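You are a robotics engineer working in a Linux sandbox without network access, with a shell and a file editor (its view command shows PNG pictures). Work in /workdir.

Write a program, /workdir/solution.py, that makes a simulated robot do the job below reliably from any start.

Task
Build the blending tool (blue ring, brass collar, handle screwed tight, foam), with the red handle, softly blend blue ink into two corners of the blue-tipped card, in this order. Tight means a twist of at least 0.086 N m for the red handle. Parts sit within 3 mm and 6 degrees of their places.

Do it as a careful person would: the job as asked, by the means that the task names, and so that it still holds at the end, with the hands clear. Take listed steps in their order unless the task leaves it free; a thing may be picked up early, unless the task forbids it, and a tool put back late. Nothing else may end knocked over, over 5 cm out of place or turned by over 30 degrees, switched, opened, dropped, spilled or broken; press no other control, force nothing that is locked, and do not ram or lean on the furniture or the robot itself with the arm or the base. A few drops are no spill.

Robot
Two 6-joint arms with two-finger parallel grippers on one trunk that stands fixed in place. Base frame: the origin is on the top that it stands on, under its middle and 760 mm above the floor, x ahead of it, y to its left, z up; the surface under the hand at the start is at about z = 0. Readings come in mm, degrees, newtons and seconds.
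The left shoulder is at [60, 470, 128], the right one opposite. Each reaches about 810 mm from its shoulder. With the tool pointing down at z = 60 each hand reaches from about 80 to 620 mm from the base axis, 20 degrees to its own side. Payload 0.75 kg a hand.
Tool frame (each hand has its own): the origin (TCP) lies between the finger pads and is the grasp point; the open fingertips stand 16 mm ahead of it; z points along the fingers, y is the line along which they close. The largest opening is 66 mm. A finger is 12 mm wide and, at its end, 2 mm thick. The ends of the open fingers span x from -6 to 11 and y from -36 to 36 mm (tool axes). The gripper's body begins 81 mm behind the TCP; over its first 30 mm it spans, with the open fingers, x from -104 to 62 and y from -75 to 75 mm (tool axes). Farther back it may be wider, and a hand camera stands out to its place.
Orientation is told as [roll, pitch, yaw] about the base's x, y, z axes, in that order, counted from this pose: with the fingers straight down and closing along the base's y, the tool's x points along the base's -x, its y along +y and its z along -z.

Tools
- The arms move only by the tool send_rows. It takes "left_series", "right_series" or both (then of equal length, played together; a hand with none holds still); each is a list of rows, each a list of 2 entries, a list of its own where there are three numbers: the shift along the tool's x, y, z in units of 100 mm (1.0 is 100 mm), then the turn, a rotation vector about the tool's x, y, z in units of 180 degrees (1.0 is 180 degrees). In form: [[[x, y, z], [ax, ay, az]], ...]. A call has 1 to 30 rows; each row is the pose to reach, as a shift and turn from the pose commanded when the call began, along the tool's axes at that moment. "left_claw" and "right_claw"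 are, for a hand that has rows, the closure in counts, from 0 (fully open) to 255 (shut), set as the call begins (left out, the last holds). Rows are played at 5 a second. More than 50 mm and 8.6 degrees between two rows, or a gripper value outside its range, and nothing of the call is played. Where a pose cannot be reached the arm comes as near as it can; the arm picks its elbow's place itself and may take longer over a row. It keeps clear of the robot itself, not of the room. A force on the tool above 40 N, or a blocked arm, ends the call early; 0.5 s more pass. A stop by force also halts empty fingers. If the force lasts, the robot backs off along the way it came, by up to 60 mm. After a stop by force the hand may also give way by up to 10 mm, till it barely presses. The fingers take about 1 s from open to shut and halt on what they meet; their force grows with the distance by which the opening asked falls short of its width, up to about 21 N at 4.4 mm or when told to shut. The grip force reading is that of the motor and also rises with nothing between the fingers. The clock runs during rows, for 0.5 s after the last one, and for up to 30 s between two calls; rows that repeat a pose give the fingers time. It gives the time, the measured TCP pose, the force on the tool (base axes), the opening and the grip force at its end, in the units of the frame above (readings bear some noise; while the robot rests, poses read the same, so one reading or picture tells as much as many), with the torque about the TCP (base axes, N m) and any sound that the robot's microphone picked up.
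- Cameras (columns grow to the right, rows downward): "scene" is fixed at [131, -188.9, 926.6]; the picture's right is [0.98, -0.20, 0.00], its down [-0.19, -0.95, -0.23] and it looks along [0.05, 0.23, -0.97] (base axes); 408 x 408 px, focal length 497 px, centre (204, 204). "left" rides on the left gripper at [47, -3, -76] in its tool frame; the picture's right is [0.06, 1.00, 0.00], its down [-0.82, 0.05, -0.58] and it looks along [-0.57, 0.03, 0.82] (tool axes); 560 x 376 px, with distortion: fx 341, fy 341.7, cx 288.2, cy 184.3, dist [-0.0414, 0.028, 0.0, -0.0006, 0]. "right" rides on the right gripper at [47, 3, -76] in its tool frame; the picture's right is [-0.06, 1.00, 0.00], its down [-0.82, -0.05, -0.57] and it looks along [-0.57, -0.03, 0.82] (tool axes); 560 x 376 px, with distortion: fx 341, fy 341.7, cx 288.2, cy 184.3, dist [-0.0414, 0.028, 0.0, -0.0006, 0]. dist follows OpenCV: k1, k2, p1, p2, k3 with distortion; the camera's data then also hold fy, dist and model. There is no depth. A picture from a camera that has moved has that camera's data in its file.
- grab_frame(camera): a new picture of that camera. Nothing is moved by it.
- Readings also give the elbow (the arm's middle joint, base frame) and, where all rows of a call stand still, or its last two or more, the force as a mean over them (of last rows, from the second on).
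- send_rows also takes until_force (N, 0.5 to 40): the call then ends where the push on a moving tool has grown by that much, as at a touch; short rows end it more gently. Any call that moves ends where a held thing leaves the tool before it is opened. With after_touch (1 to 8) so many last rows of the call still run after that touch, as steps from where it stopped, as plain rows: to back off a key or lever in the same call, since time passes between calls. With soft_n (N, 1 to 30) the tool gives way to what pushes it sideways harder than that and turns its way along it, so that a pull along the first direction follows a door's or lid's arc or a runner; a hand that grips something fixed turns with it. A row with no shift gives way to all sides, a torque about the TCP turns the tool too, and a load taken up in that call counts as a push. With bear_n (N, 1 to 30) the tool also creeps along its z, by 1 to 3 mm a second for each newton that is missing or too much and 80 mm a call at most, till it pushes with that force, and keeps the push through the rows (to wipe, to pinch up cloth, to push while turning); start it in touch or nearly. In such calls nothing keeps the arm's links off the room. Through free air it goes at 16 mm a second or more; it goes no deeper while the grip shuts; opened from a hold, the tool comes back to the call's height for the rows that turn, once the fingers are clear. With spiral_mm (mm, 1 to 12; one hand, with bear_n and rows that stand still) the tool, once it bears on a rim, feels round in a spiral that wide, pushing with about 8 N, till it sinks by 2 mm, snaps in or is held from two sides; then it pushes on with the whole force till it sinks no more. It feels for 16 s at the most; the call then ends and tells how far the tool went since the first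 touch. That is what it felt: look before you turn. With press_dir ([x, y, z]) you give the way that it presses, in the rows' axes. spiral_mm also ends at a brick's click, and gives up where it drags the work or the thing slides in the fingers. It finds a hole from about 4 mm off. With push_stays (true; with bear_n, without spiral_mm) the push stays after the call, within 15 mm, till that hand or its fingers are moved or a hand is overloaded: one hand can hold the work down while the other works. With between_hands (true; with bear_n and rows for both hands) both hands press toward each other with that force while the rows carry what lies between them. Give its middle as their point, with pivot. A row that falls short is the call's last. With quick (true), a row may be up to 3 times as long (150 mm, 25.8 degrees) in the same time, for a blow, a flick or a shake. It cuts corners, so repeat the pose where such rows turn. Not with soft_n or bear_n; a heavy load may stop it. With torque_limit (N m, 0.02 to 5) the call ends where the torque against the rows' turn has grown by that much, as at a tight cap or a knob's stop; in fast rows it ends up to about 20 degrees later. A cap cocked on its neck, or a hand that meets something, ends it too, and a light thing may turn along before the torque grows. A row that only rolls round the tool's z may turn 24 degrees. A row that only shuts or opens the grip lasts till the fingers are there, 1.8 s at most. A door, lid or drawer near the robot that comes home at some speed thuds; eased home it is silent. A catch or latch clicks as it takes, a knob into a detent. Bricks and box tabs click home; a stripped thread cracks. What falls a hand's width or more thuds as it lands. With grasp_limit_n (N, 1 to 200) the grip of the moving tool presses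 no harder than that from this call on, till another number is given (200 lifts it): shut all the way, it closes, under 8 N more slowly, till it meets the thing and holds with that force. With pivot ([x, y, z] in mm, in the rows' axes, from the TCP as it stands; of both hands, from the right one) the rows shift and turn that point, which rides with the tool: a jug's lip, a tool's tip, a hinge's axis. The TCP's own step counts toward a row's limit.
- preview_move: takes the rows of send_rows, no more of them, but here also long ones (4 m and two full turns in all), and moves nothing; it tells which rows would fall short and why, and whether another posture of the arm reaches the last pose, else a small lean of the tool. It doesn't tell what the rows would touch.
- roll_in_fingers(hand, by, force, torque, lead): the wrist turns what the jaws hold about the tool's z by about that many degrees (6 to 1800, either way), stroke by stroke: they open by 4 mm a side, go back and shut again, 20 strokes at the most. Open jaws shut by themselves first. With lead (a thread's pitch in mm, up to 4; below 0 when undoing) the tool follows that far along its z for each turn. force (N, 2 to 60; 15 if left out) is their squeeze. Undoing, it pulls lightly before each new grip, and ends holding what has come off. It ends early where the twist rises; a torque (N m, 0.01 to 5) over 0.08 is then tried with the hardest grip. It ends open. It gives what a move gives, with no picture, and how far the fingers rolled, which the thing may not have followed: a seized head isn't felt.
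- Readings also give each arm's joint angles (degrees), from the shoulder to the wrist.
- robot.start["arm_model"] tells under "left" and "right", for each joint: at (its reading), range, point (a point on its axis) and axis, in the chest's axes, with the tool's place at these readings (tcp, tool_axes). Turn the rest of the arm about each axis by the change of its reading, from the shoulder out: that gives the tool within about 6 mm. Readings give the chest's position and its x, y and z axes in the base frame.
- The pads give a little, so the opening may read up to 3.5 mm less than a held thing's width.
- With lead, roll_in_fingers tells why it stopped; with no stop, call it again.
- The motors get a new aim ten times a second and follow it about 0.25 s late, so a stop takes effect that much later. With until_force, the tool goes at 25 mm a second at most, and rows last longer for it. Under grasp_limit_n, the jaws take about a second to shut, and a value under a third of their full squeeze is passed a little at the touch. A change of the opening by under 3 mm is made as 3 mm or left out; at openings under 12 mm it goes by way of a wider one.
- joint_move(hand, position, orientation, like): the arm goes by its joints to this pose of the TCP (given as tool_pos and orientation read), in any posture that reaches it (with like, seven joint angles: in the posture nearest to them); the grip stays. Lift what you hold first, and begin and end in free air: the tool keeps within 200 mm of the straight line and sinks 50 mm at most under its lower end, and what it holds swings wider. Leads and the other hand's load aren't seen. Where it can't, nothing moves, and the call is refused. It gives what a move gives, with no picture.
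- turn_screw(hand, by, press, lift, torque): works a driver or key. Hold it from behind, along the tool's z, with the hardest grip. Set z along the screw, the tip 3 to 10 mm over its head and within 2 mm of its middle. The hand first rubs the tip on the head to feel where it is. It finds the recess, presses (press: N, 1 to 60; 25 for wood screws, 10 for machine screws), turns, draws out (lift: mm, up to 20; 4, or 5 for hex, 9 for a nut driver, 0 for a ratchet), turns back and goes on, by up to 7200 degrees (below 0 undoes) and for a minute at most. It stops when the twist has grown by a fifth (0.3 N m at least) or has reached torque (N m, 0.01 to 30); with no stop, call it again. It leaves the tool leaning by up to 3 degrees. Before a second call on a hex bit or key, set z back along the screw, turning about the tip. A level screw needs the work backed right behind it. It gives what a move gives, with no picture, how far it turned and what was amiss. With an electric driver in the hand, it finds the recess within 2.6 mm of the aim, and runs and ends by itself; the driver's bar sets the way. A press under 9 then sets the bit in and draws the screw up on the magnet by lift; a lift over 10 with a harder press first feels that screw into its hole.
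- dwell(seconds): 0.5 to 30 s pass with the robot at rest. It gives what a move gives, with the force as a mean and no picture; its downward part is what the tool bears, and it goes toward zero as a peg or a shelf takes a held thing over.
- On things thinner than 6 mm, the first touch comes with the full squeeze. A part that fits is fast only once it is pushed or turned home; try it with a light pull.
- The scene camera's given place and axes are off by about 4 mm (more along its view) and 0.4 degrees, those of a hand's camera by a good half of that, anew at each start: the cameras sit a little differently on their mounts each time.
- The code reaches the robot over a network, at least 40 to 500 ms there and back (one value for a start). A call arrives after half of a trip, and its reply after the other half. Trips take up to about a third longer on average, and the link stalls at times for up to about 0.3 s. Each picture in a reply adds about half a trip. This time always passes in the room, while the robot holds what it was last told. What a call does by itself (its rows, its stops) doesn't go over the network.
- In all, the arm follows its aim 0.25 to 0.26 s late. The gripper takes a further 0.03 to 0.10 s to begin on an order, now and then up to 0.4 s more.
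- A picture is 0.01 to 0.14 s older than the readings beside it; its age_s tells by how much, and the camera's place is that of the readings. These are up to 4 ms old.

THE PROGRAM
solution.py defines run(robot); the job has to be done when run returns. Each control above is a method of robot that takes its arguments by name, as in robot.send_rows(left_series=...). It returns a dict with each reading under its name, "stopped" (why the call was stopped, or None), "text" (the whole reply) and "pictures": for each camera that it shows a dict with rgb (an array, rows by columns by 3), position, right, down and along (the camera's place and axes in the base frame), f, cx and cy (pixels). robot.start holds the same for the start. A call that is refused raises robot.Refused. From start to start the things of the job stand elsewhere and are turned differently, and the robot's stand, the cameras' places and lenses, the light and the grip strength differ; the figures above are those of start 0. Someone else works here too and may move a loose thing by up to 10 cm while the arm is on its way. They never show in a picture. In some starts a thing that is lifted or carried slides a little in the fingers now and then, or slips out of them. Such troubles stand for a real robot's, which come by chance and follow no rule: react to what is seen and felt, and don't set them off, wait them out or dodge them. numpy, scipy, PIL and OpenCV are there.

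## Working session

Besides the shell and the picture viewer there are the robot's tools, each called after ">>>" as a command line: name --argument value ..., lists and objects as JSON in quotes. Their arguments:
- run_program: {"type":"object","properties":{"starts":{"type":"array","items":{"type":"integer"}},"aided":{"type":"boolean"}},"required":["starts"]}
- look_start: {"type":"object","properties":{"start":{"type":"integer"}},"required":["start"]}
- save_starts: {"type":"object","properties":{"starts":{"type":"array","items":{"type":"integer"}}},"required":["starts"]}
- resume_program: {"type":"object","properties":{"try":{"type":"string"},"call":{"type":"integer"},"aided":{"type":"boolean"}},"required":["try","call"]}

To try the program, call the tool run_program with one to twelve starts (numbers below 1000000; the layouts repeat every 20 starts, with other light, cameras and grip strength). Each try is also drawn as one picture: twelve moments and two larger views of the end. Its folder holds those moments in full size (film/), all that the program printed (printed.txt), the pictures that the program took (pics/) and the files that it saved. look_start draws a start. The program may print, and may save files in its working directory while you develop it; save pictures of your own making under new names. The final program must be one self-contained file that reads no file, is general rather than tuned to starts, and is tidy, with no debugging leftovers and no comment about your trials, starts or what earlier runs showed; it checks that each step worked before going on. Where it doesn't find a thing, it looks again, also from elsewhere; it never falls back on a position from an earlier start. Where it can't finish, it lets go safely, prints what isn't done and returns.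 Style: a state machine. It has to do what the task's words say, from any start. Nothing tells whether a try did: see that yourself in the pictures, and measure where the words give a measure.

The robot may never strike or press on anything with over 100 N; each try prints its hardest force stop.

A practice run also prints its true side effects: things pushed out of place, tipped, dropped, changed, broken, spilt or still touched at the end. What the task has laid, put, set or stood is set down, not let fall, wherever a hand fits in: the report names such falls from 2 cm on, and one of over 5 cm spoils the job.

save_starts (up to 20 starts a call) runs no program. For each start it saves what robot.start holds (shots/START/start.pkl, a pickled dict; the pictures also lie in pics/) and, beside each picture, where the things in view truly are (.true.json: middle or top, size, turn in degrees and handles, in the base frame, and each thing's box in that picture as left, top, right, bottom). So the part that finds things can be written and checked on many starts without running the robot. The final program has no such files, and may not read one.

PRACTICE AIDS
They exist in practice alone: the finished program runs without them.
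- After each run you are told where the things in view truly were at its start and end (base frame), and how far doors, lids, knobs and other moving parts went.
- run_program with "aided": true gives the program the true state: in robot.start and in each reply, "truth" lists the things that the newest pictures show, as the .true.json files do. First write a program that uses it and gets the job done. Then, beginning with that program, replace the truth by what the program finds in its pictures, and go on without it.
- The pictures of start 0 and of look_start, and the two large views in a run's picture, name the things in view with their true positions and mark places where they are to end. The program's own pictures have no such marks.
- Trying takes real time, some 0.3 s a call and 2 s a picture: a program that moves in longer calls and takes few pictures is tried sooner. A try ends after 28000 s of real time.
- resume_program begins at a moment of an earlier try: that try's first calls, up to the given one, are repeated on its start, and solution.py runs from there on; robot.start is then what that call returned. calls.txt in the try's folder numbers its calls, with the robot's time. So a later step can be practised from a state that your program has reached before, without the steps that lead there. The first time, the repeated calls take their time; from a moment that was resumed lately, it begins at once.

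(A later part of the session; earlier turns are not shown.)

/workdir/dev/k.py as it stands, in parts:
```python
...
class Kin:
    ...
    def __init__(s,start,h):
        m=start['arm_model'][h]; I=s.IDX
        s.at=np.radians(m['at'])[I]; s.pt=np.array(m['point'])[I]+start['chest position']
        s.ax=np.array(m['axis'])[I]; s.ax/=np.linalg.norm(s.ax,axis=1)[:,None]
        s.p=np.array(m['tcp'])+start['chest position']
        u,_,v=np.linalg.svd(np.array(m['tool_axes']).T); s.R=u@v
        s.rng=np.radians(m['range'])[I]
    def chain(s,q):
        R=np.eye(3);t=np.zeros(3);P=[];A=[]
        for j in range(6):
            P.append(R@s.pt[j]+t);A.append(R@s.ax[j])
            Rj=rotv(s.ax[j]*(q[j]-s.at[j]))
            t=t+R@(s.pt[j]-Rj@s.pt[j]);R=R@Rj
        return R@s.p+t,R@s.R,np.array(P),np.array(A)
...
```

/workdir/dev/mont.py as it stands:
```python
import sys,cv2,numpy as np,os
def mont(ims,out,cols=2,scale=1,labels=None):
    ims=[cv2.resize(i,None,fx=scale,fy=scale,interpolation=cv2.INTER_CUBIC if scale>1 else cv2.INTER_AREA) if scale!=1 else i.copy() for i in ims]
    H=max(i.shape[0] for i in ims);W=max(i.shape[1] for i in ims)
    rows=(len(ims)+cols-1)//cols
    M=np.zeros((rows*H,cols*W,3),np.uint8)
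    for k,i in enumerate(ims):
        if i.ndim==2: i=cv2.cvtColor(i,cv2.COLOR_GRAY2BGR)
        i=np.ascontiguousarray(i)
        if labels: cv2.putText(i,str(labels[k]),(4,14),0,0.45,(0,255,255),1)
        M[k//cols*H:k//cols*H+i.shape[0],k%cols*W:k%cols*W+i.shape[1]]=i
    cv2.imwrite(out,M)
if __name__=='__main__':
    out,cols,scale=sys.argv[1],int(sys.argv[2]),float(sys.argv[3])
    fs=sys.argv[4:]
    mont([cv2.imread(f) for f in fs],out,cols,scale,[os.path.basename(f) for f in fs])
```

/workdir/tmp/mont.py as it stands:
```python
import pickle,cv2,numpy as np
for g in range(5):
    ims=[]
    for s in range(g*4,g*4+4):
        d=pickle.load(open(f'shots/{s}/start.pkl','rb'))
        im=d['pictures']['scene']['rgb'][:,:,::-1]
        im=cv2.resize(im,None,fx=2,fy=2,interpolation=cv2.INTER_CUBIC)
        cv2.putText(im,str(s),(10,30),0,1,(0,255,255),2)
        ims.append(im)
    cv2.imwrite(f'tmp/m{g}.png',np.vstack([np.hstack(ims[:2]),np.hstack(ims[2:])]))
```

View /workdir/tmp/a.png

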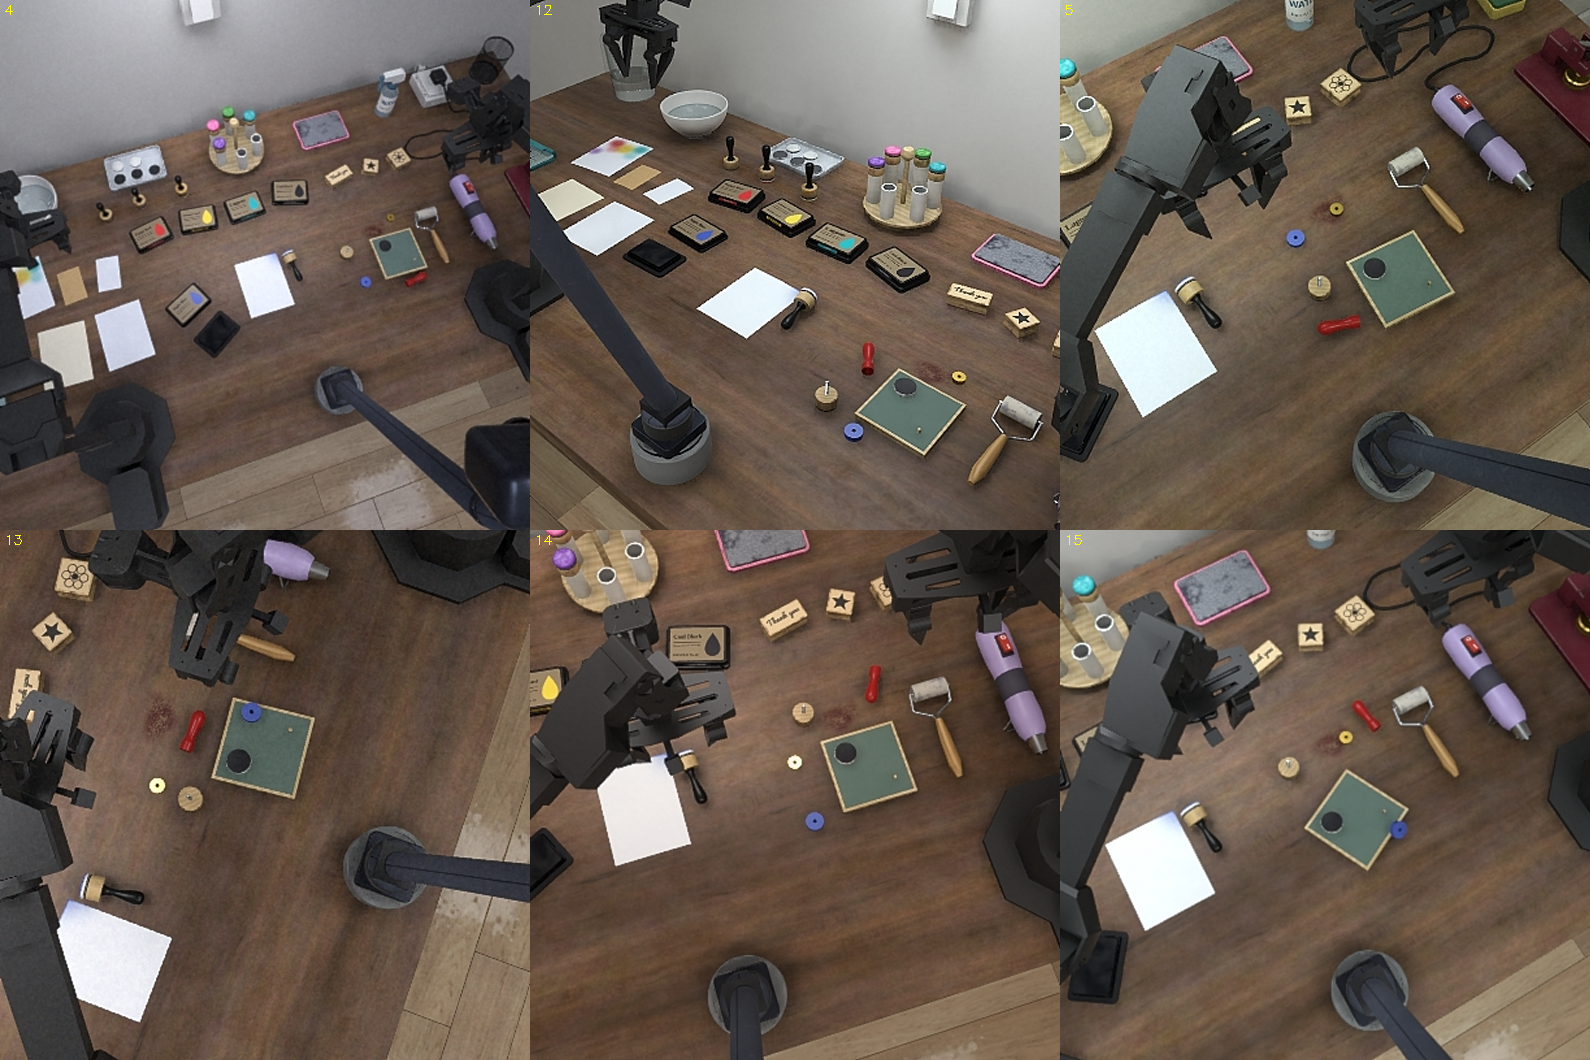

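```bash
cd /workdir; mkdir -p src; cat > src/10_geom.py <<'E'
import math

import cv2
import numpy as np
from scipy.spatial.transform import Rotation

UP = np.array([0.0, 0.0, 1.0])
TOOL_DOWN = np.diag([-1.0, 1.0, -1.0])


class Trouble(Exception):
    """A step did not work; the state machine decides what comes next."""


# ---------------------------------------------------------------- geometry

def unit(v):
    v = np.asarray(v, float)
    return v / np.linalg.norm(v)


def norm(v):
    return float(np.linalg.norm(v))


def turn(w):
    """Rotation matrix of a rotation vector (radians)."""
    return cv2.Rodrigues(np.asarray(w, float))[0]


def turn_of(R):
    """Rotation vector (radians) of a rotation matrix."""
    return Rotation.from_matrix(R).as_rotvec()


def nearest_rotation(M):
    u, _, v = np.linalg.svd(np.asarray(M, float))
    return u @ v


def heading(deg):
    return np.array([math.cos(math.radians(deg)), math.sin(math.radians(deg)), 0.0])


def bearing(v):
    return math.degrees(math.atan2(v[1], v[0]))


def angle_between(a, b):
    return math.degrees(math.acos(np.clip(unit(a) @ unit(b), -1, 1)))


def at_height(p, z):
    return np.array([p[0], p[1], z], float)


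def tool_pose(yaw, lean=0.0):
    """Fingers down, camera looking toward `yaw`; a positive lean lowers the camera's side."""
    return turn(UP * math.radians(yaw)) @ turn([0, -math.radians(lean), 0]) @ TOOL_DOWN


def read_rotation(angles):
    return Rotation.from_euler("xyz", angles, degrees=True).as_matrix() @ TOOL_DOWN


def blur(image, sigma):
    return cv2.GaussianBlur(image, (0, 0), sigma)


class Camera:
    """A picture together with the place and the axes (right, down, along) it was taken from."""

    def __init__(self, picture, p, R):
        self.picture, self.rgb, self.p, self.R = picture, picture["rgb"], p, R
        f = picture["f"]
        self.K = np.array([[f, 0, picture["cx"]], [0, picture.get("fy", f), picture["cy"]], [0, 0, 1.0]])
        self.dist = np.array(picture.get("dist", np.zeros(5)), float)

    def project(self, points):
        X = (np.asarray(points, float) - self.p) @ self.R
        depth = np.maximum(X[..., 2], 1e-3)
        x, y = np.clip(X[..., 0] / depth, -2, 2), np.clip(X[..., 1] / depth, -2, 2)
        r = x * x + y * y
        k1, k2, p1, p2, k3 = self.dist
        gain = 1 + r * (k1 + r * (k2 + r * k3))
        u = x * gain + 2 * p1 * x * y + p2 * (r + 2 * x * x)
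        v = y * gain + p1 * (r + 2 * y * y) + 2 * p2 * x * y
        return np.stack([self.K[0, 0] * u + self.K[0, 2], self.K[1, 1] * v + self.K[1, 2]], -1)

    def ray(self, uv):
        uv = np.asarray(uv, float)
        flat = cv2.undistortPoints(uv.reshape(-1, 1, 2), self.K, self.dist).reshape(-1, 2)
        return (np.c_[flat, np.ones(len(flat))] @ self.R.T).reshape(uv.shape[:-1] + (3,))

    def hit(self, uv, z):
        """Where the rays through these pixels meet the level z."""
        d = self.ray(uv)
        return self.p + d * ((z - self.p[2]) / np.minimum(d[..., 2], -1e-3))[..., None]

    def inside(self, uv, margin=0):
        h, w = self.rgb.shape[:2]
        u, v = uv[..., 0], uv[..., 1]
        return (u >= margin) & (u <= w - 1 - margin) & (v >= margin) & (v <= h - 1 - margin)

    def scale(self, point):
        """Pixels to the millimetre at that point."""
        return self.K[0, 0] / max((point - self.p) @ self.R[:, 2], 1.0)


def sample(image, uv):
    uv = np.asarray(uv, np.float32)
    grid = uv.reshape(-1, uv.shape[-2], 2)
    out = cv2.remap(image, grid[..., 0], grid[..., 1], cv2.INTER_LINEAR, borderMode=cv2.BORDER_REPLICATE)
    return out.reshape(uv.shape[:-1] + image.shape[2:])

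E
cat > src/20_arm.py <<'E'

# ---------------------------------------------------------------- the arms

class Chain:
    """The nominal kinematics of one arm."""
    JOINTS = [0, 1, 3, 4, 5, 6]

    def __init__(self, start, hand):
        model, chest = start["arm_model"][hand], np.array(start["chest position"])
        self.home = np.radians(model["at"])[self.JOINTS]
        self.limits = np.radians(model["range"])[self.JOINTS]
        self.points = np.array(model["point"])[self.JOINTS] + chest
        self.axes = np.array([unit(model["axis"][j]) for j in self.JOINTS])
        self.tcp = np.array(model["tcp"]) + chest
        self.tool = nearest_rotation(np.array(model["tool_axes"]).T)

    def links(self, q):
        R, t, points, axes = np.eye(3), np.zeros(3), [], []
        for point, axis, angle in zip(self.points, self.axes, q - self.home):
            points.append(R @ point + t)
            axes.append(R @ axis)
            step = turn(axis * angle)
            t, R = t + R @ (point - step @ point), R @ step
        return R @ self.tcp + t, R @ self.tool, np.array(points), np.array(axes)

    def forward(self, q):
        return self.links(q)[:2]

    def jacobian(self, q):
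        p, _, points, axes = self.links(q)
        return np.vstack([np.cross(axes, p - points).T, axes.T])

    def inverse(self, p, R, q):
        """Joint angles for a pose, searched from q; None if it is not reached."""
        q = np.array(q, float)
        for _ in range(40):
            now, axes_now, points, axes = self.links(q)
            error = np.r_[p - now, 200 * turn_of(R @ axes_now.T)]
            if np.abs(error).max() < 0.005:
                return q
            J = np.vstack([np.cross(axes, now - points).T, 200 * axes.T])
            step = np.linalg.solve(J.T @ J + np.eye(6), J.T @ error)
            q += step * min(1.0, 0.3 / np.abs(step).max())
        return None


class Arm:
    """One arm, moved in true coordinates.

    `error` holds what the calibration found: the shift and turn of the arm's foot, the zero
    of each joint, and the shift and turn of the camera on its mount. Friction lets a joint
    trail its aim, so the aim is set ahead by the lag that the joint showed in that direction.
    """
    PLAY = np.radians([0.15, 0.8, 0.35, 0.18, 0.2, 0.2])
    ERROR_SPREAD = np.r_[10, 10, 3, np.radians([0.5, 0.5, 0.5, 1, 1, 1.5, 3, 3, 4]),
                         2, 2, 2, np.radians([0.3, 0.3, 0.3])]

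    def __init__(self, robot, hand):
        self.robot, self.hand = robot, hand
        self.side = 1 if hand == "left" else -1
        self.chain = Chain(robot.start, hand)
        self.shoulder = self.chain.points[1]
        self.error = np.zeros(18)
        self.q = self.chain.home.copy()
        self.read(robot.start)
        self.aim = self.q.copy()
        self.lag = np.array([-self.PLAY, self.PLAY])
        picture = robot.start["pictures"][hand]
        p, R = self.chain.forward(self.q)
        axes = nearest_rotation(np.array([picture["right"], picture["down"], picture["along"]]).T)
        self.mount = R.T @ (picture["position"] - p), R.T @ axes

    def read(self, reply):
        self.reply = reply
        rough = np.radians(reply[self.hand + "_joint angles"])[Chain.JOINTS]
        q = self.chain.inverse(np.array(reply[self.hand + "_tool_pos"]),
                               read_rotation(reply[self.hand + "_orientation"]), rough)
        self.q = rough if q is None or np.abs(q - rough).max() > 0.01 else q
        self.width = reply[self.hand + "_width"]

    def pose(self, q=None, error=None):
        """The true place and axes of the tool."""
        error = self.error if error is None else error
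        p, R = self.chain.forward((self.q if q is None else q) + error[6:12])
        foot, lean = self.chain.points[0], turn(error[3:6])
        return lean @ (p - foot) + foot + error[:3], lean @ R

    def camera_pose(self, q, error=None):
        error = self.error if error is None else error
        p, R = self.pose(q, error)
        return p + R @ (self.mount[0] + error[12:15]), R @ turn(error[15:]) @ self.mount[1]

    def solve(self, p, R, near):
        """Joint readings at which the tool truly has that pose, or None."""
        foot, lean = self.chain.points[0], turn(self.error[3:6])
        q = self.chain.inverse(lean.T @ (p - foot - self.error[:3]) + foot, lean.T @ R, near + self.error[6:12])
        return None if q is None else q - self.error[6:12]

    def leeway(self, q):
        """Degrees from the nearest joint limit; a stretched elbow counts as one."""
        limits = self.chain.limits
        return math.degrees(min((q - limits[:, 0]).min(), (limits[:, 1] - q).min(), q[2] - math.radians(14)))

    def posture(self, p, R):
        """The joint readings for a pose with the elbow up and the wrist unflipped, or None."""
        away = at_height(p - 200 * R[:, 2] - self.shoulder, 0)
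        swing = math.radians(bearing(away)) * self.chain.axes[0][2]
        q = np.array([swing, 0.0, math.radians(90), 0.0, math.radians(90), 0.0])
        _, upright, _, axes = self.chain.links(q)
        tipped = turn(np.cross(upright[:, 2], R[:, 2])) @ upright
        q[5] = turn_of(R @ tipped.T) @ axes[5]
        q = self.solve(p, R, q)
        if q is None:
            return None
        q[5] = (q[5] + math.pi) % (2 * math.pi) - math.pi
        return q if self.leeway(q) > 3 and q[4] > math.radians(8) else None

    def line(self, p, R, step=30.0, degrees=7.0, start=None):
        """Joint waypoints along a straight line to a pose; the wrist rolls the way its range allows."""
        q = self.q if start is None else start
        p0, R0 = self.pose(q)
        goal = self.posture(p, R)
        if goal is None:
            raise Trouble(f"the {self.hand} hand cannot reach {np.round(p)}")
        roll = goal[5] - q[5]
        unrolled = self.pose(goal - np.eye(6)[5] * roll)[1]
        w = turn_of(unrolled @ R0.T)
        spin = turn_of(unrolled.T @ self.pose(goal - np.eye(6)[5] * roll + np.eye(6)[5] * 0.1)[1]) * 10 * roll
        total = max(norm(w + R0 @ spin), norm(w + R @ spin))
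        n = max(1, math.ceil(max(norm(p - p0) / step, math.degrees(total) / degrees)))
        path = []
        for k in range(1, n + 1):
            q = self.solve(p0 + (p - p0) * k / n, turn(w * k / n) @ R0 @ turn(spin * k / n), q)
            if q is None or self.leeway(q) < 1.5:
                raise Trouble(f"the {self.hand} hand has no way to {np.round(p)}")
            path.append(q)
        return path

    def send(self, aims, rest=1, **options):
        """Play joint aims as rows, splitting steps that are too long for one row."""
        fine, last = [], self.aim
        for aim in aims:
            (p0, R0), (p1, R1) = self.chain.forward(last), self.chain.forward(aim)
            n = math.ceil(max(norm(p1 - p0) / 46, math.degrees(norm(turn_of(R0.T @ R1))) / 8.2, 1))
            fine += [last + (aim - last) * k / n for k in range(1, n + 1)]
            last = aim
        fine += [last] * rest
        for first in range(0, len(fine), 20):
            p0, R0 = self.chain.forward(self.aim)
            poses = [self.chain.forward(aim) for aim in fine[first:first + 20]]
            rows = [[(R0.T @ (p - p0) / 100).tolist(), (turn_of(R0.T @ R) / math.pi).tolist()] for p, R in poses]
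            self.read(self.robot.send_rows(**{self.hand + "_series": rows}, **options))
            self.aim = fine[first:first + 20][-1].copy()
            if self.reply["stopped"]:
                self.aim = self.q.copy()
                raise Trouble(f"the {self.hand} hand was stopped: {self.reply['stopped']}")

    def follow(self, path, free=True, rest=1):
        """Run along joint waypoints, leading each joint by its lag."""
        aims, last, lead, way = [], self.q, self.aim - self.q, np.zeros(6)
        for q in path:
            step = q - last
            way = np.where(np.abs(step) > 3e-4, np.sign(step), way)
            lead = np.where(way > 0, self.lag[1], np.where(way < 0, self.lag[0], lead))
            aims.append(q + lead)
            last = q
        before = self.q
        self.send(aims, rest)
        if free:
            self.learn_lag(way, self.q - before)

    def learn_lag(self, way, moved):
        seen = self.aim - self.q
        for j in np.nonzero((way != 0) & (np.abs(moved) > 0.002))[0]:
            k = int(way[j] > 0)
            change = np.clip(seen[j] - self.lag[k, j], -0.01, 0.01)
            self.lag[k, j] += 0.4 * change
            self.lag[1 - k, j] += 0.1 * change

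    def move(self, p, R, step=30.0, degrees=7.0):
        self.follow(self.line(np.asarray(p, float), R, step, degrees))

    def miss(self, p, R, point=np.zeros(3)):
        """By how much a point of the tool misses its goal: sideways, in height, and in degrees."""
        now, axes = self.pose()
        d = now + axes @ point - p - R @ point
        return norm(d[:2]), d[2], math.degrees(norm(turn_of(axes @ R.T)))

    def settle(self, p, R, side=0.5, height=1.0, point=np.zeros(3), tries=10):
        """Nudge the joints till the tool's point is within these millimetres of its goal."""
        goal = self.solve(np.asarray(p, float), R, self.q)
        for _ in range(tries):
            lateral, vertical, degrees = self.miss(p, R, point)
            if goal is None or (lateral <= side and abs(vertical) <= height and degrees < 1.0):
                break
            want = goal - self.q
            lever = np.maximum(np.linalg.norm(self.chain.jacobian(self.q)[:3], axis=0), 30)
            act = np.abs(want) * lever > 0.4 * side
            lead = self.aim - self.q
            middle, half = self.lag.mean(0), 0.4 * (self.lag[1] - self.lag[0])
            lead = np.where(want > 0, np.maximum(lead, middle + half), np.minimum(lead, middle - half))
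            self.send([np.where(act, goal + lead, self.aim)])
        lateral, vertical, _ = self.miss(p, R, point)
        return lateral <= side and abs(vertical) <= height

    def claw(self, counts, rest=4, **options):
        self.send([self.aim], rest, **{self.hand + "_claw": int(counts)}, **options)

E
cat > src/30_calib.py <<'E'

# ---------------------------------------------------------------- calibration on the table's grain

CELL, GRID_ORIGIN, GRID_SHAPE = 1.5, np.array([20.0, -480.0]), (720, 380)


def table_colour(rgb):
    """Median log colour of the bare top: brightness, red over green, green over blue."""
    c = log_colour(blur(rgb.astype(np.float32), 1.0))[::3, ::3].reshape(-1, 3)
    brown = (c[:, 0] > 3.7) & (c[:, 0] < 5.2) & (c[:, 1] > 0.05) & (c[:, 1] < 0.55) & (np.abs(c[:, 2] - 0.22) < 0.28)
    return np.median(c[brown], 0) if brown.sum() > 50 else np.array([4.5, 0.25, 0.2])


def log_colour(rgb):
    g = np.log(rgb + 4.0)
    return np.stack([g.mean(-1), g[..., 0] - g[..., 1], g[..., 1] - g[..., 2]], -1)


class Grain:
    """The bare table top in one picture, seen from above and reduced to its fine pattern."""

    def __init__(self, camera):
        self.camera = camera
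        rows, cols = np.mgrid[:GRID_SHAPE[0], :GRID_SHAPE[1]]
        points = np.stack([GRID_ORIGIN[0] + CELL * cols, GRID_ORIGIN[1] + CELL * rows, 0.0 * rows], -1)
        self.pattern = np.zeros(GRID_SHAPE + (3,), np.float32)
        self.bare = np.zeros(GRID_SHAPE, np.float32)
        ys, xs = np.nonzero(self.shown(points[::8, ::8])[0])
        if len(ys):
            part = np.s_[max(8 * ys.min() - 8, 0):8 * ys.max() + 8, max(8 * xs.min() - 8, 0):8 * xs.max() + 8]
            self.pattern[part], self.bare[part] = self.extract(points[part])

    def shown(self, points):
        d = points - self.camera.p
        distance = np.linalg.norm(d, axis=-1)
        uv = self.camera.project(points)
        steep = (d @ self.camera.R[:, 2] > 0.4 * distance) & (self.camera.p[2] > 0.42 * distance)
        return self.camera.inside(uv, 3) & steep, uv, distance

    def extract(self, points):
        shown, uv, distance = self.shown(points)
        image = self.camera.rgb.astype(np.float32)
        top, pixels = sample(image, uv), CELL * self.camera.K[0, 0] / distance
        for limit, sigma in ((1.5, 0.9), (3.0, 1.8)):
            top = np.where((pixels > limit)[..., None], sample(blur(image, sigma), uv), top)
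        colour = log_colour(top).astype(np.float32)
        smooth = blur(colour, 0.8)
        bare = shown & (np.abs(smooth - table_colour(self.camera.rgb)) < [0.5, 0.15, 0.16]).all(-1)
        weight = bare.astype(np.float32)
        bare &= np.abs(smooth[..., 0] - blur(smooth[..., 0] * weight, 10) / (blur(weight, 10) + 1e-3)) < 0.25
        weight = cv2.erode(bare.astype(np.float32), np.ones((5, 5)))
        colour *= weight[..., None] * np.float32([1.0, 1.5, 1.2])
        fine, coarse = (blur(colour, s) / (blur(weight, s)[..., None] + 1e-3) for s in (1.1, 4.0))
        pattern = (fine - coarse) * weight[..., None]
        power = blur((pattern ** 2).sum(-1), 8) / (blur(weight, 8) + 1e-3)
        return pattern / np.sqrt(power + 1e-5)[..., None], weight

    def match(self, other, half, reach, most=90):
        """Pairs of table points, in this view and the other, that show the same patch of grain."""
        n, pairs = half + reach, []
        box = (2 * half + 1,) * 2
        good = (cv2.blur(self.bare, box) > 0.55) & (cv2.blur(other.bare, box) > 0.5)
        good[:n], good[-n - 1:], good[:, :n], good[:, -n - 1:] = False, False, False, False
        step = max(9, int(math.sqrt(good.sum() / most)))
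        power = (other.pattern ** 2).sum(-1)
        offsets = np.mgrid[-half:half + 1, -half:half + 1][::-1]
        for y, x in np.argwhere(good[::step, ::step]) * step:
            near, wide = np.s_[y - half:y + half + 1, x - half:x + half + 1], np.s_[y - n:y + n + 1, x - n:x + n + 1]
            own = (self.pattern[near] ** 2).sum() + 1e-6
            score = cv2.matchTemplate(other.pattern[wide], self.pattern[near], cv2.TM_CCORR)
            score /= np.sqrt(own * np.maximum(cv2.matchTemplate(power[wide], self.bare[near], cv2.TM_CCORR), own / 2))
            _, best, _, (i, j) = cv2.minMaxLoc(score)
            if best < 0.3 or not (0 < i < 2 * reach and 0 < j < 2 * reach):
                continue
            shift = np.array([i + peak_offset(*score[j, i - 1:i + 2]), j + peak_offset(*score[j - 1:j + 2, i])]) - reach
            middle = np.array([x, y]) + (offsets * self.bare[near]).sum((1, 2)) / self.bare[near].sum()
            pairs.append(np.r_[GRID_ORIGIN + CELL * middle, 0, GRID_ORIGIN + CELL * (middle + shift), 0])
        return np.array(pairs).reshape(-1, 2, 3)

    def rays(self, points):
        return (points - self.camera.p) @ self.camera.R


def peak_offset(before, peak, after):
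    return 0.5 * (before - after) / np.minimum(before - 2 * peak + after, -1e-9)


class View:
    """A picture of the calibration, with the joint readings that belong to it."""

    def __init__(self, picture, arm=None, q=None):
        self.picture, self.arm, self.q, self.grain = picture, arm, q, None


class Calibration:
    """Fits the errors of both arms and of the scene camera so that all views agree on the table's grain."""
    SCENE_SPREAD = np.r_[4, 4, 6, np.radians([0.4, 0.4, 0.4])]

    def __init__(self, arms, scene_picture):
        self.arms, self.scene_error = arms, np.zeros(6)
        self.spread = np.r_[Arm.ERROR_SPREAD, Arm.ERROR_SPREAD, self.SCENE_SPREAD]
        self.views, self.links, self.information = [View(scene_picture)], [], np.eye(42)

    def state(self):
        return np.r_[self.arms[0].error, self.arms[1].error, self.scene_error] / self.spread

    def adopt(self, state):
        self.arms[0].error, self.arms[1].error, self.scene_error = np.split(state * self.spread, [18, 36])

    def columns(self, view):
        return range(36, 42) if view.arm is None else range(18) if view.arm is self.arms[0] else range(18, 36)

    def place(self, view, state):
        error = (state * self.spread)[self.columns(view)]
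        if view.arm is not None:
            return view.arm.camera_pose(view.q, error)
        picture = view.picture
        axes = nearest_rotation(np.array([picture["right"], picture["down"], picture["along"]]).T)
        return picture["position"] + error[:3], turn(error[3:]) @ axes

    def camera(self, view):
        return Camera(view.picture, *self.place(view, self.state()))

    def grain(self, view):
        camera = self.camera(view)
        old = view.grain and view.grain.camera
        if not old or norm(old.p - camera.p) + camera.p[2] * norm(turn_of(old.R @ camera.R.T)) > 2.5:
            view.grain = Grain(camera)
        return view.grain

    def sensitivity(self, view, state):
        """A view's place and axes, and how they change with the state."""
        p, R = self.place(view, state)
        change = np.zeros((6, 42))
        for k in self.columns(view):
            p1, R1 = self.place(view, state + 1e-3 * np.eye(42)[k])
            D = R1 @ R.T
            change[:, k] = np.r_[p1 - p, D[2, 1], D[0, 2], D[1, 0]] * 1e3
        return p, R, change

    @staticmethod
    def ground(rays, p, R, change):
        """Where rays meet the table, and how that changes with the state."""
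        d = rays @ R.T
        d *= -p[2] / d[:, 2:]
        slide = np.eye(3)[:2] - (d[:, :2] / d[:, 2:])[:, :, None] * UP
        swing = np.cross(np.eye(3)[None], d[:, None]).transpose(0, 2, 1)
        return (p + d)[:, :2], slide @ change[:3] + slide @ swing @ change[3:]

    def gaps(self, link, places):
        (a, Ja), (b, Jb) = (self.ground(rays, *places[id(view)]) for view, rays in link)
        return a - b, Ja - Jb

    def fit(self, tolerance, rounds=3):
        state = self.state()
        for _ in range(rounds):
            places = {id(view): self.sensitivity(view, state) for view in self.views}
            H, g = np.eye(42), state.copy()
            for link in self.links:
                gap, J = self.gaps(link, places)
                noise = 0.9 if link[1][0].arm is None else 0.45
                weight = np.repeat((1 + (gap ** 2).sum(1) / tolerance ** 2) ** -2.0, 2) / noise ** 2
                weight *= min(0.3, 15 / len(gap))
                J = J.reshape(-1, 42)
                H, g = H + J.T @ (J * weight[:, None]), g + J.T @ (weight * gap.ravel())
            state = state - np.linalg.solve(H, g)
            self.information = H
        self.adopt(state)

    def consensus(self, links):
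        """Shift the state to where most of these rough matches agree."""
        state = self.state()
        places = {id(view): self.sensitivity(view, state) for view in self.views}
        gap, J = (np.concatenate(part) for part in zip(*(self.gaps(link, places) for link in links)))
        spread = np.linalg.inv(self.information)
        rng, best = np.random.default_rng(0), (-1e9, None)
        for _ in range(500):
            chosen = rng.choice(len(gap), 3, replace=False)
            A = J[chosen].reshape(6, 42)
            step = -spread @ A.T @ np.linalg.solve(A @ spread @ A.T + 3 * np.eye(6), gap[chosen].ravel())
            score = np.exp(-((gap + J @ step) ** 2).sum(1) / 15).sum() - 0.05 * step @ self.information @ step
            if score > best[0]:
                best = score, step
        self.adopt(state + best[1])

    def doubt(self, view):
        """How far, in mm, the table may lie from where the present state puts it in this view."""
        p, R, change = self.sensitivity(view, self.state())
        rays = np.array([[-0.5, -0.4, 1], [0.5, -0.4, 1], [0, 0.1, 1]])
        scene = self.sensitivity(self.views[0], self.state())
        spots, J = self.ground(rays, p, R, change)
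        J = J - self.ground((np.c_[spots, np.zeros(3)] - scene[0]) @ scene[1], *scene)[1]
        J = J.reshape(-1, 42)
        return math.sqrt(np.diag(J @ np.linalg.solve(self.information, J.T)).max())

    def add(self, view):
        """Take a hand's view into the fit; returns the number of matches that agree."""
        own = self.grain(view)
        overlap = [(own.bare * self.grain(other).bare).sum() for other in self.views]
        order = [k for k in np.argsort(overlap)[::-1] if k > 0]
        foreign = [k for k in order if self.views[k].arm is not view.arm]
        partners = [self.views[k] for k in dict.fromkeys([0] + order[:2] + foreign[:1]) if overlap[k] > 1500]
        doubt, kept, before = self.doubt(view), list(self.links), self.state()
        self.views.append(view)
        stages = [(16, 30, 5.0)] * (doubt > 3.5) + [(14, 9, 2.0)] * (doubt > 0.8) + [(12, 4, 0.9)]
        for half, reach, tolerance in stages:
            links = []
            for other in partners:
                own, theirs = self.grain(view), self.grain(other)
                pairs = own.match(theirs, half, reach)
                if len(pairs) >= 6:
                    links.append(((view, own.rays(pairs[:, 0])), (other, theirs.rays(pairs[:, 1]))))
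            if not links:
                break
            if reach > 4:
                self.consensus(links)
            self.links = kept + links
            self.fit(tolerance)
        places = {id(other): self.sensitivity(other, self.state()) for other in partners + [view]}
        gaps = np.concatenate([np.linalg.norm(self.gaps(link, places)[0], axis=1) for link in links] + [[]])
        agreeing = int((gaps < 1.2).sum())
        if agreeing < max(12, 0.5 * len(gaps)):
            self.views.pop()
            self.links = kept
            self.adopt(before)
            self.fit(0.9, 1)
            return 0
        return agreeing

E
cat > dev/rec.py <<'E'

import pickle, time
class Rec:
    """dev wrapper: logs every call"""
    def __init__(s,robot):
        s._r=robot; s.start=robot.start; s.Refused=robot.Refused; s.log=[('start',{},robot.start)]; s.notes={}
    def __getattr__(s,name):
        f=getattr(s._r,name)
        def g(**kw):
            o=f(**kw); s.log.append((name,kw,{k:v for k,v in o.items() if k!='text' or name not in('send_rows','grab_frame')})); return o
        return g
    def note(s,*a): s.log.append(('note',a,{}))
    def truth(s):
        T={}
        for n,k,o in s.log:
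            for t in o.get('truth',[]): T[t['name']]=t
        return T
    def save(s): pickle.dump(s.log,open('log.pkl','wb'))
np.set_printoptions(precision=2,suppress=True,linewidth=200)
E
cat src/10_geom.py src/20_arm.py src/30_calib.py > dev/s.py
cat > tmp/a7.py <<'E'
import sys; sys.path.insert(0,'dev')
from s import *; import pickle,time
np.set_printoptions(precision=2,suppress=True,linewidth=200)
for run in sys.argv[1:]:
    L=pickle.load(open(f'runs/{run}/log.pkl','rb'))
    class Rb: start=L[0][2]
    arms=[Arm(Rb,'left'),Arm(Rb,'right')]; A=dict(left=arms[0],right=arms[1])
    V={'left':[],'right':[]}
    for n,kw,o in L[1:]:
        if 'left_tool_pos' in o:
            for a in arms:a.read(o)
        for c,p in o.get('pictures',{}).items():
            if c=='scene': cal=Calibration(arms,p)
            else: V[c].append(View(p,A[c],A[c].q.copy()))
    t0=time.time()
    for h in('right','left'):
        for k in [0,1,2,3,16,17,18,20]:
            d=cal.doubt(V[h][k]); n=cal.add(V[h][k]); print(h,k,round(d,1),n,end='; ')
        print(time.time()-t0)
    for a in arms: print(a.error[:3],np.degrees(a.error[3:12]),a.error[12:15],np.degrees(a.error[15:]))
    print(cal.scene_error[:3],np.degrees(cal.scene_error[3:]))
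    few={h:[cal.camera(v) for v in V[h][:26]] for h in V}; fewt={h:[A[h].pose(v.q)[0] for v in V[h][:26]] for h in V}
    for h in V:
        for k in range(26):
            if V[h][k] not in cal.views: cal.add(V[h][k])
    print(time.time()-t0,len(cal.views))
    for a in arms: print(a.error[:3],np.degrees(a.error[3:12]),a.error[12:15],np.degrees(a.error[15:]))
    for h in V:
        D=np.array([np.r_[cal.camera(v).p-c.p,np.degrees(turn_of(cal.camera(v).R@c.R.T)),A[h].pose(v.q)[0]-t] for v,c,t in zip(V[h],few[h],fewt[h])]); print(h,'few vs all',D.mean(0),D.std(0))
    st=cal.state(); pl={id(v):cal.sensitivity(v,st) for v in cal.views}
    G=[(l[1][0].arm is None,np.median(cal.gaps(l,pl)[0],0),np.median(np.linalg.norm(cal.gaps(l,pl)[0],axis=1))) for l in cal.links]
    for sc in(True,False): print('scene' if sc else 'hand','link offset sd',np.std([g[1] for g in G if g[0]==sc],0),'median gap',np.mean([g[2] for g in G if g[0]==sc]))
E
python3 tmp/a7.py 004_start0 004_start6
```

```text
right 0 29.0 92; right 1 5.6 180; right 2 1.9 254; right 3 0.5 244; right 16 5.1 279; right 17 1.0 264; right 18 0.6 270; right 20 0.3 267; 7.03490138053894
left 0 30.2 90; left 1 2.6 183; left 2 2.7 366; left 3 0.8 283; left 16 1.8 277; left 17 0.4 270; left 18 0.3 276; left 20 0.3 303; 14.071897745132446
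[4.84 6.55 0.73] [-0.   -0.28  0.15 -0.6   0.25  0.1   2.04  0.34 -2.8 ] [-1.79  0.24  3.93] [-0.04  0.13  0.01]
[-1.91  4.26  0.34] [ 0.16 -0.63 -0.08 -0.31  0.55  0.26  1.49 -2.73 -1.91] [1.21 2.28 1.94] [ 0.11 -0.14 -0.05]
[-0.47 -1.73  1.73] [-0.24 -0.28  0.08]
39.7730758190155 53
[2.61 6.23 0.05] [-0.14 -0.18  0.14 -0.56  0.26  0.07  2.01  0.42 -2.8 ] [-1.74  0.31  3.92] [-0.05  0.11  0.01]
[-5.    4.13 -0.1 ] [ 0.2  -0.53 -0.08 -0.33  0.54  0.19  1.49 -2.7  -1.92] [0.91 2.35 1.75] [ 0.19 -0.09 -0.05]
left few vs all [-2.27  0.01 -0.19 -0.07  0.09 -0.06 -2.36 -0.17 -0.28] [0.09 0.08 0.15 0.01 0.02 0.01 0.06 0.06 0.15]
right few vs all [-2.34 -0.18  0.11  0.02  0.11 -0.03 -2.69 -0.14 -0.14] [0.11 0.16 0.12 0.02 0.04 0.02 0.04 0.08 0.11]
scene link offset sd [0.21 0.22] median gap 0.4839616549810986
hand link offset sd [0.28 0.26] median gap 0.4878902352752785
right 0 29.2 94; right 1 5.9 167; right 2 2.1 273; right 3 0.7 265; right 16 6.4 276; right 17 0.9 254; right 18 0.7 290; right 20 0.4 282; 6.055943965911865
left 0 29.8 93; left 1 2.9 168; left 2 3.0 368; left 3 0.7 276; left 16 2.4 280; left 17 0.3 218; left 18 0.3 213; left 20 0.3 276; 11.964287519454956
[-9.92 -1.03 -0.6 ] [ 0.27  0.27 -0.05  0.22  0.03 -0.74 -1.39 -2.17  0.41] [ 1.87 -1.9  -1.15] [-0.06 -0.31  0.03]
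[ 4.92  3.69 -0.56] [ 0.02 -0.24  0.19  0.76  0.04  0.27 -3.12  0.88 -4.84] [-0.17 -2.86 -1.44] [-0.35  0.09  0.03]
[ 0.8  -0.43 -1.77] [ 0.29 -0.3  -0.25]
36.42482829093933 53
[-9.46  0.02 -0.92] [ 0.1   0.22 -0.07  0.27  0.18 -0.73 -1.36 -2.23  0.44] [ 1.96 -2.03 -1.51] [-0.08 -0.32  0.03]
[ 4.97  4.08 -0.72] [-0.01 -0.01  0.19  0.77 -0.05  0.15 -3.15  0.94 -4.81] [ 0.02 -2.95 -1.86] [-0.26  0.09  0.03]
left few vs all [ 0.04  0.84  0.1  -0.08  0.03 -0.04  0.08  0.81 -0.28] [0.15 0.11 0.07 0.01 0.02 0.01 0.09 0.07 0.07]
right few vs all [ 0.51  0.51  0.49 -0.01  0.11 -0.02  0.52  0.64 -0.01] [0.13 0.17 0.19 0.03 0.05 0.03 0.07 0.08 0.16]
scene link offset sd [0.21 0.21] median gap 0.43877830986724853
hand link offset sd [0.28 0.3 ] median gap 0.5079844858205519
```

```bash
cd /workdir; cat > dev/e3.py <<'E'
def run(robot):
    robot=Rec(robot)
    try: main(robot)
    finally: robot.save()
def calib(robot,L,R,cal,hands=('right','left')):
    for a,c in((R,np.array([260,-130,0])),(L,np.array([260,110,0]))):
        if a.hand not in hands: continue
        for dx,dy,z,yaw,lean,side in[(-40,0,220,0,-15,0),(-20,-60,180,45,0,0),(-20,60,170,-45,-10,0),(60,60,130,-110,-25,0),(40,-60,120,110,15,0),(0,0,130,20,-10,28),(0,0,130,-20,-10,-28),(-40,0,110,0,25,0)]:
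            p=c+[dx,dy,z]; Q=turn(heading(yaw)*math.radians(side))@tool_pose(yaw,lean)
            try: a.move(p,Q)
            except Trouble as e: print(e); continue
            v=View(robot.grab_frame(camera=a.hand)['pictures'][a.hand],a,a.q.copy())
            print(a.hand,cal.add(v),end='; ')
        a.move([300,a.side*480,280],tool_pose(0))
        print(a.error[:3],np.degrees(a.error[3:12]),a.error[12:15],np.degrees(a.lag))
def main(robot):
    L,R=Arm(robot,'left'),Arm(robot,'right')
    for a in(L,R): a.move([300,a.side*480,280],tool_pose(0))
    cal=Calibration([L,R],robot.grab_frame(camera='scene')['pictures']['scene'])
    calib(robot,L,R,cal)
    rng=np.random.default_rng(0)
    for k in range(10):
        p=np.array([rng.uniform(170,380),rng.uniform(-280,0),110]);Q=tool_pose(rng.uniform(-60,60))
        R.move(p+[0,0,30],Q); R.move(p,Q,step=10); m0=R.miss(p,Q); n=len(robot.log)
        ok=R.settle(p,Q,0.3,1.5); m1=R.miss(p,Q); n=len(robot.log)-n
        R.read(robot.dwell(seconds=1.0)); m2=R.miss(p,Q); s=''
        for dz in(4,8,12,30):
            R.move(p-[0,0,dz],Q,step=4); s+=' %.1f/%.1f'%R.miss(p-[0,0,dz],Q)[:2]
        print('servo',np.array(m0),ok,n,np.array(m1),np.array(m2),s)
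    # press
    p=np.array([400,-170,16.]);Q=tool_pose(0)
    R.move(p+[0,0,80],Q);R.claw(255);R.move(p+[0,0,10],Q,step=10);R.settle(p+[0,0,10],Q)
    last=R.q.copy()
    for dz in [6,3,0,-3,-6,-10,-15,-20,-25,-30,-35]:
        g=R.solve(p+[0,0,dz],Q,R.q); R.send([R.aim+g-last],3); last=g
        print('press',dz,R.pose()[0]-p,R.reply['right_ft_force'],R.reply['right_moment'],np.degrees(R.aim-R.q))
    R.move(p+[0,0,100],Q); R.claw(0)
    # look at the left gripper
    L.move([280,120,140],tool_pose(0))
    R.move([280,-170,170],tool_pose(90,60)); robot.note('look',L.pose(),R.camera_pose(R.q)); robot.grab_frame(camera='right')
    L.move([280,120,140],tool_pose(90)); robot.note('look',L.pose(),R.camera_pose(R.q)); robot.grab_frame(camera='right')
    L.move([280,120,140],tool_pose(-90)); robot.note('look',L.pose(),R.camera_pose(R.q)); robot.grab_frame(camera='right')
    L.claw(170); L.move([280,120,140],tool_pose(-45)); robot.note('look',L.pose(),R.camera_pose(R.q)); robot.grab_frame(camera='right')
    for c in(0,50,100,150,200,255):
        L.claw(c,6); print(c,L.width,L.reply['left_grasp_force'],end='; ')
E
cat dev/s.py dev/rec.py dev/e3.py > solution.py
```

```text
(no output)
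```

>>> run_program --starts '[4]' --aided true

```text
start 4: the program ran to its end; ended at 367 s after 215 calls; force stops 0; side effects: none; picture: runs/005_start4/film.png
truly, at the start (base frame, mm): wooden head middle [300.0, -142.0, 22.0], turned -148.0 degrees; blue ring middle [216.0, -159.0, 4.0], turned 146.0 degrees; brass collar middle [356.0, -286.0, 4.0], turned 115.0 degrees; fresh foam disc middle [287.0, -238.0, 12.0], turned -91.0 degrees; red handle middle [184.0, -278.0, 9.0], turned -176.0 degrees; white card with a blue corner middle [289.0, 77.0, 1.0], its own corners [[220.0, 131.0, 0.0], [219.0, 23.0, 0.0], [359.0, 22.0, 0.0], [359.0, 130.0, 0.0]], 100% lying open; heat tool switch middle [355.0, -486.0, 55.0], turned to -12.0 degrees (shut -12.0, open 12.0); rubber roller middle [334.0, -370.0, 16.0], turned to 1.8 degrees (shut 0.0, open 360.0); white gift tag blank middle [435.0, 430.0, 1.0], its own corners [[396.0, 461.0, 0.0], [390.0, 408.0, 0.0], [475.0, 399.0, 0.0], [480.0, 452.0, 0.0]], 100% lying open; craft heat tool middle [296.0, -485.0, 25.0], turned -90.0 degrees; kraft gift tag blank middle [432.0, 520.0, 1.0], its own corners [[387.0, 543.0, 0.0], [392.0, 489.0, 0.0], [477.0, 497.0, 0.0], [472.0, 550.0, 0.0]], 100% lying open; ink roller middle [267.0, -370.0, 7.0], turned -90.0 degrees; blending parts board middle [260.0, -264.0, 9.0], turned 89.0 degrees; blank white card middle [275.0, 425.0, 1.0], its own corners [[203.0, 475.0, 0.0], [208.0, 367.0, 0.0], [348.0, 375.0, 0.0], [342.0, 483.0, 0.0]], 100% lying open; cream card middle [270.0, 565.0, 1.0], its own corners [[202.0, 621.0, 0.0], [198.0, 513.0, 0.0], [338.0, 509.0, 0.0], [342.0, 616.0, 0.0]], 100% lying open; flower stamp middle [505.0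, -370.0, 12.0], turned -80.0 degrees
truly, at the end (base frame, mm): wooden head middle [300.0, -142.0, 22.0], turned -148.0 degrees; blue ring middle [216.0, -159.0, 4.0], turned 146.0 degrees; brass collar middle [356.0, -286.0, 4.0], turned 115.0 degrees; fresh foam disc middle [287.0, -238.0, 12.0], turned -91.0 degrees; red handle middle [184.0, -278.0, 9.0], turned -176.0 degrees; white card with a blue corner middle [289.0, 77.0, 1.0], its own corners [[220.0, 131.0, 0.0], [219.0, 23.0, 0.0], [359.0, 22.0, 0.0], [359.0, 130.0, 0.0]], 100% lying open; blue ink pad middle [208.0, 219.0, 8.0], turned -58.0 degrees; blending tool for blue ink middle [303.0, -6.0, 13.0], turned -84.0 degrees; blending parts board middle [260.0, -264.0, 9.0], turned 89.0 degrees; blue ink pad lid middle [297.0, 264.0, 7.0], turned -63.0 degrees; ink roller middle [267.0, -370.0, 7.0], turned -90.0 degrees; teal ink pad lid middle [500.0, 60.0, 12.0], turned -87.0 degrees; teal ink pad middle [500.0, 60.0, 8.0], turned -87.0 degrees; yellow ink pad lid middle [504.0, 182.0, 12.0], turned -97.0 degrees; yellow ink pad middle [504.0, 182.0, 8.0], turned -97.0 degrees; rubber stamp middle [505.0, -200.0, 12.0], turned -76.0 degrees
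truly, parts that move: heat tool switch turns from -12 (shut) to 12 (open) degrees: -12 at the start, -12 to -12 on the way, -12 at the end; rubber roller turns from 0 (shut) to 360 (open) degrees: 1.8 at the start, 1.8 to 1.8 on the way, 1.8 at the end
1; left 267; left 307; left 317; left 370; left 256; left 360; [-2.24  2.1  -1.99] [-0.27 -0.2   0.21 -0.85  0.04  0.06  3.   -0.97  1.42] [1.79 1.   1.38] [[-0.37 -1.5  -0.56  0.41 -0.33 -0.56]
 [-0.07  0.17  0.23  0.79  0.27 -0.13]]
servo [ 0.34 -0.33  0.21] True 4 [0.21 0.44 0.05] [0.07 0.64 0.15]  0.8/-0.2 0.9/0.1 0.6/-0.4 0.7/0.1
servo [ 1.24 -1.9   0.48] False 10 [1.16 0.53 0.28] [1.5  0.73 0.36]  1.0/-0.0 1.0/-0.0 1.1/-0.6 1.2/-0.9
servo [0.32 0.06 0.56] True 6 [0.28 1.12 0.17] [0.68 2.1  0.13]  1.3/0.6 1.3/0.6 1.6/-0.2 1.7/-0.9
servo [0.61 0.4  0.27] False 10 [ 0.4  -0.75  0.13] [ 0.46 -0.85  0.13]  0.4/0.7 1.1/0.5 0.7/-0.1 0.7/0.1
servo [1.23 2.27 0.54] False 10 [0.55 0.03 0.32] [0.9  0.5  0.42]  0.2/-0.1 0.7/1.3 0.6/1.1 0.8/1.0
servo [ 1.29 -1.1   0.55] False 10 [ 1.12 -3.12  0.36] [ 1.4  -3.02  0.43]  1.0/1.1 1.1/-0.7 1.1/-0.9 1.0/-0.6
servo [0.54 2.14 0.34] True 4 [ 0.25 -0.52  0.2 ] [0.52 0.08 0.23]  1.2/1.8 0.8/0.9 0.4/0.5 1.3/0.5
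servo [1.07 0.08 0.52] True 4 [ 0.25 -0.13  0.37] [0.55 0.85 0.33]  1.3/-0.5 1.5/-0.2 1.0/-1.1 1.9/0.1
servo [1.24 1.47 0.29] False 10 [ 0.6  -1.58  0.18] [ 0.82 -1.58  0.18]  0.7/-0.0 0.7/-0.4 1.1/0.7 0.4/0.9
servo [1.09 0.18 0.22] True 3 [ 0.3  -0.64  0.1 ] [ 0.38 -0.44  0.1 ]  0.4/0.8 0.3/0.5 0.4/-0.1 1.0/0.0
press 6 [0.97 0.27 9.99] [-0.4, 0.3, -2.3] [-0.2, 0.16, 0.03] [-0.02 -0.97 -0.27  0.19 -0.23 -0.31]
press 3 [ 2.35  1.31 10.32] [-2.2, -2.3, -2.2] [0.11, -0.04, -0.03] [-0.04 -0.66 -0.08  0.28 -0.25 -0.35]
press 0 [ 2.74  1.82 10.4 ] [0.2, -0.6, 1.0] [-0.09, 0.18, -0.04] [-0.05 -0.39  0.14  0.29 -0.59 -0.36]
press -3 [ 4.09  3.37 10.3 ] [0.6, 0.4, 1.6] [-0.11, 0.22, -0.02] [-0.06 -0.16  0.38  0.21 -0.57 -0.3 ]
press -6 [4.67 3.61 9.95] [-0.4, -1.4, 2.2] [-0.12, 0.19, -0.02] [-0.03  0.17  0.4   0.22 -0.63 -0.36]
press -10 [5.83 4.66 7.59] [1.4, 1.1, 3.7] [-0.15, 0.23, -0.01] [-0.07  0.29  0.55  0.3  -0.55 -0.4 ]
press -15 [5.96 5.01 2.47] [0.7, 0.8, 4.7] [-0.15, 0.17, -0.02] [-0.05  0.22  0.65  0.18 -0.65 -0.29]
press -20 [ 6.32  4.95 -1.15] [0.5, 0.8, 11.2] [-0.27, 0.36, 0.03] [-0.04  0.39  0.67  0.25 -0.77 -0.29]
press -25 [ 6.32  4.95 -1.25] [-4.2, -3.2, 18.2] [-0.36, 0.49, 0.04] [-0.04  0.91  0.87  0.25 -1.49 -0.29]
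press -30 [ 6.31  4.97 -1.37] [-5.4, -5.1, 25.3] [-0.54, 0.7, 0.08] [-0.03  1.51  0.93  0.23 -2.01 -0.06]
press -35 [ 6.31  4.9  -1.49] [-9.4, -9.9, 33.7] [-0.63, 0.87, 0.11] [-0.06  2.17  0.88  0.31 -2.41 -0.11]
0 65.9 0.1; 50 52.9 0.0; 100 40.0 0.0; 150 27.0 0.2; 200 14.0 0.1; 255 0.0 25.7;
```

```bash
cd /workdir; head -c 900 runs/005_start4/printed.txt; python3 dev/mont.py tmp/a.png 2 1.2 $(ls runs/005_start4/pics/*right.png | tail -4)
```

```text
right 72; right 163; right 260; right 233; right 234; right 261; right 239; right 233; [ 9.36  5.42 -1.23] [-0.06  0.1   0.12  0.46  0.46 -0.87 -2.83  3.12 -3.98] [-3.68 -2.18  2.09] [[ 0.08 -1.44 -0.38  0.1  -0.4  -0.12]
 [ 0.14  0.39  0.45  0.44  0.14  0.13]]
left 265; left 261; left 267; left 307; left 317; left 370; left 256; left 360; [-2.24  2.1  -1.99] [-0.27 -0.2   0.21 -0.85  0.04  0.06  3.   -0.97  1.42] [1.79 1.   1.38] [[-0.37 -1.5  -0.56  0.41 -0.33 -0.56]
 [-0.07  0.17  0.23  0.79  0.27 -0.13]]
servo [ 0.34 -0.33  0.21] True 4 [0.21 0.44 0.05] [0.07 0.64 0.15]  0.8/-0.2 0.9/0.1 0.6/-0.4 0.7/0.1
servo [ 1.24 -1.9   0.48] False 10 [1.16 0.53 0.28] [1.5  0.73 0.36]  1.0/-0.0 1.0/-0.0 1.1/-0.6 1.2/-0.9
servo [0.32 0.06 0.56] True 6 [0.28 1.12 0.17] [0.68 2.1  0.13]  1.3/0.6 1.3/0.6 1.6/-0.2 1.7/-0.9
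servo [0.61 0.4  0.27] False 10 [ 0.4  -0.75  0.13] [ 0.46 -0.85  0.13]  0.4/0.
```

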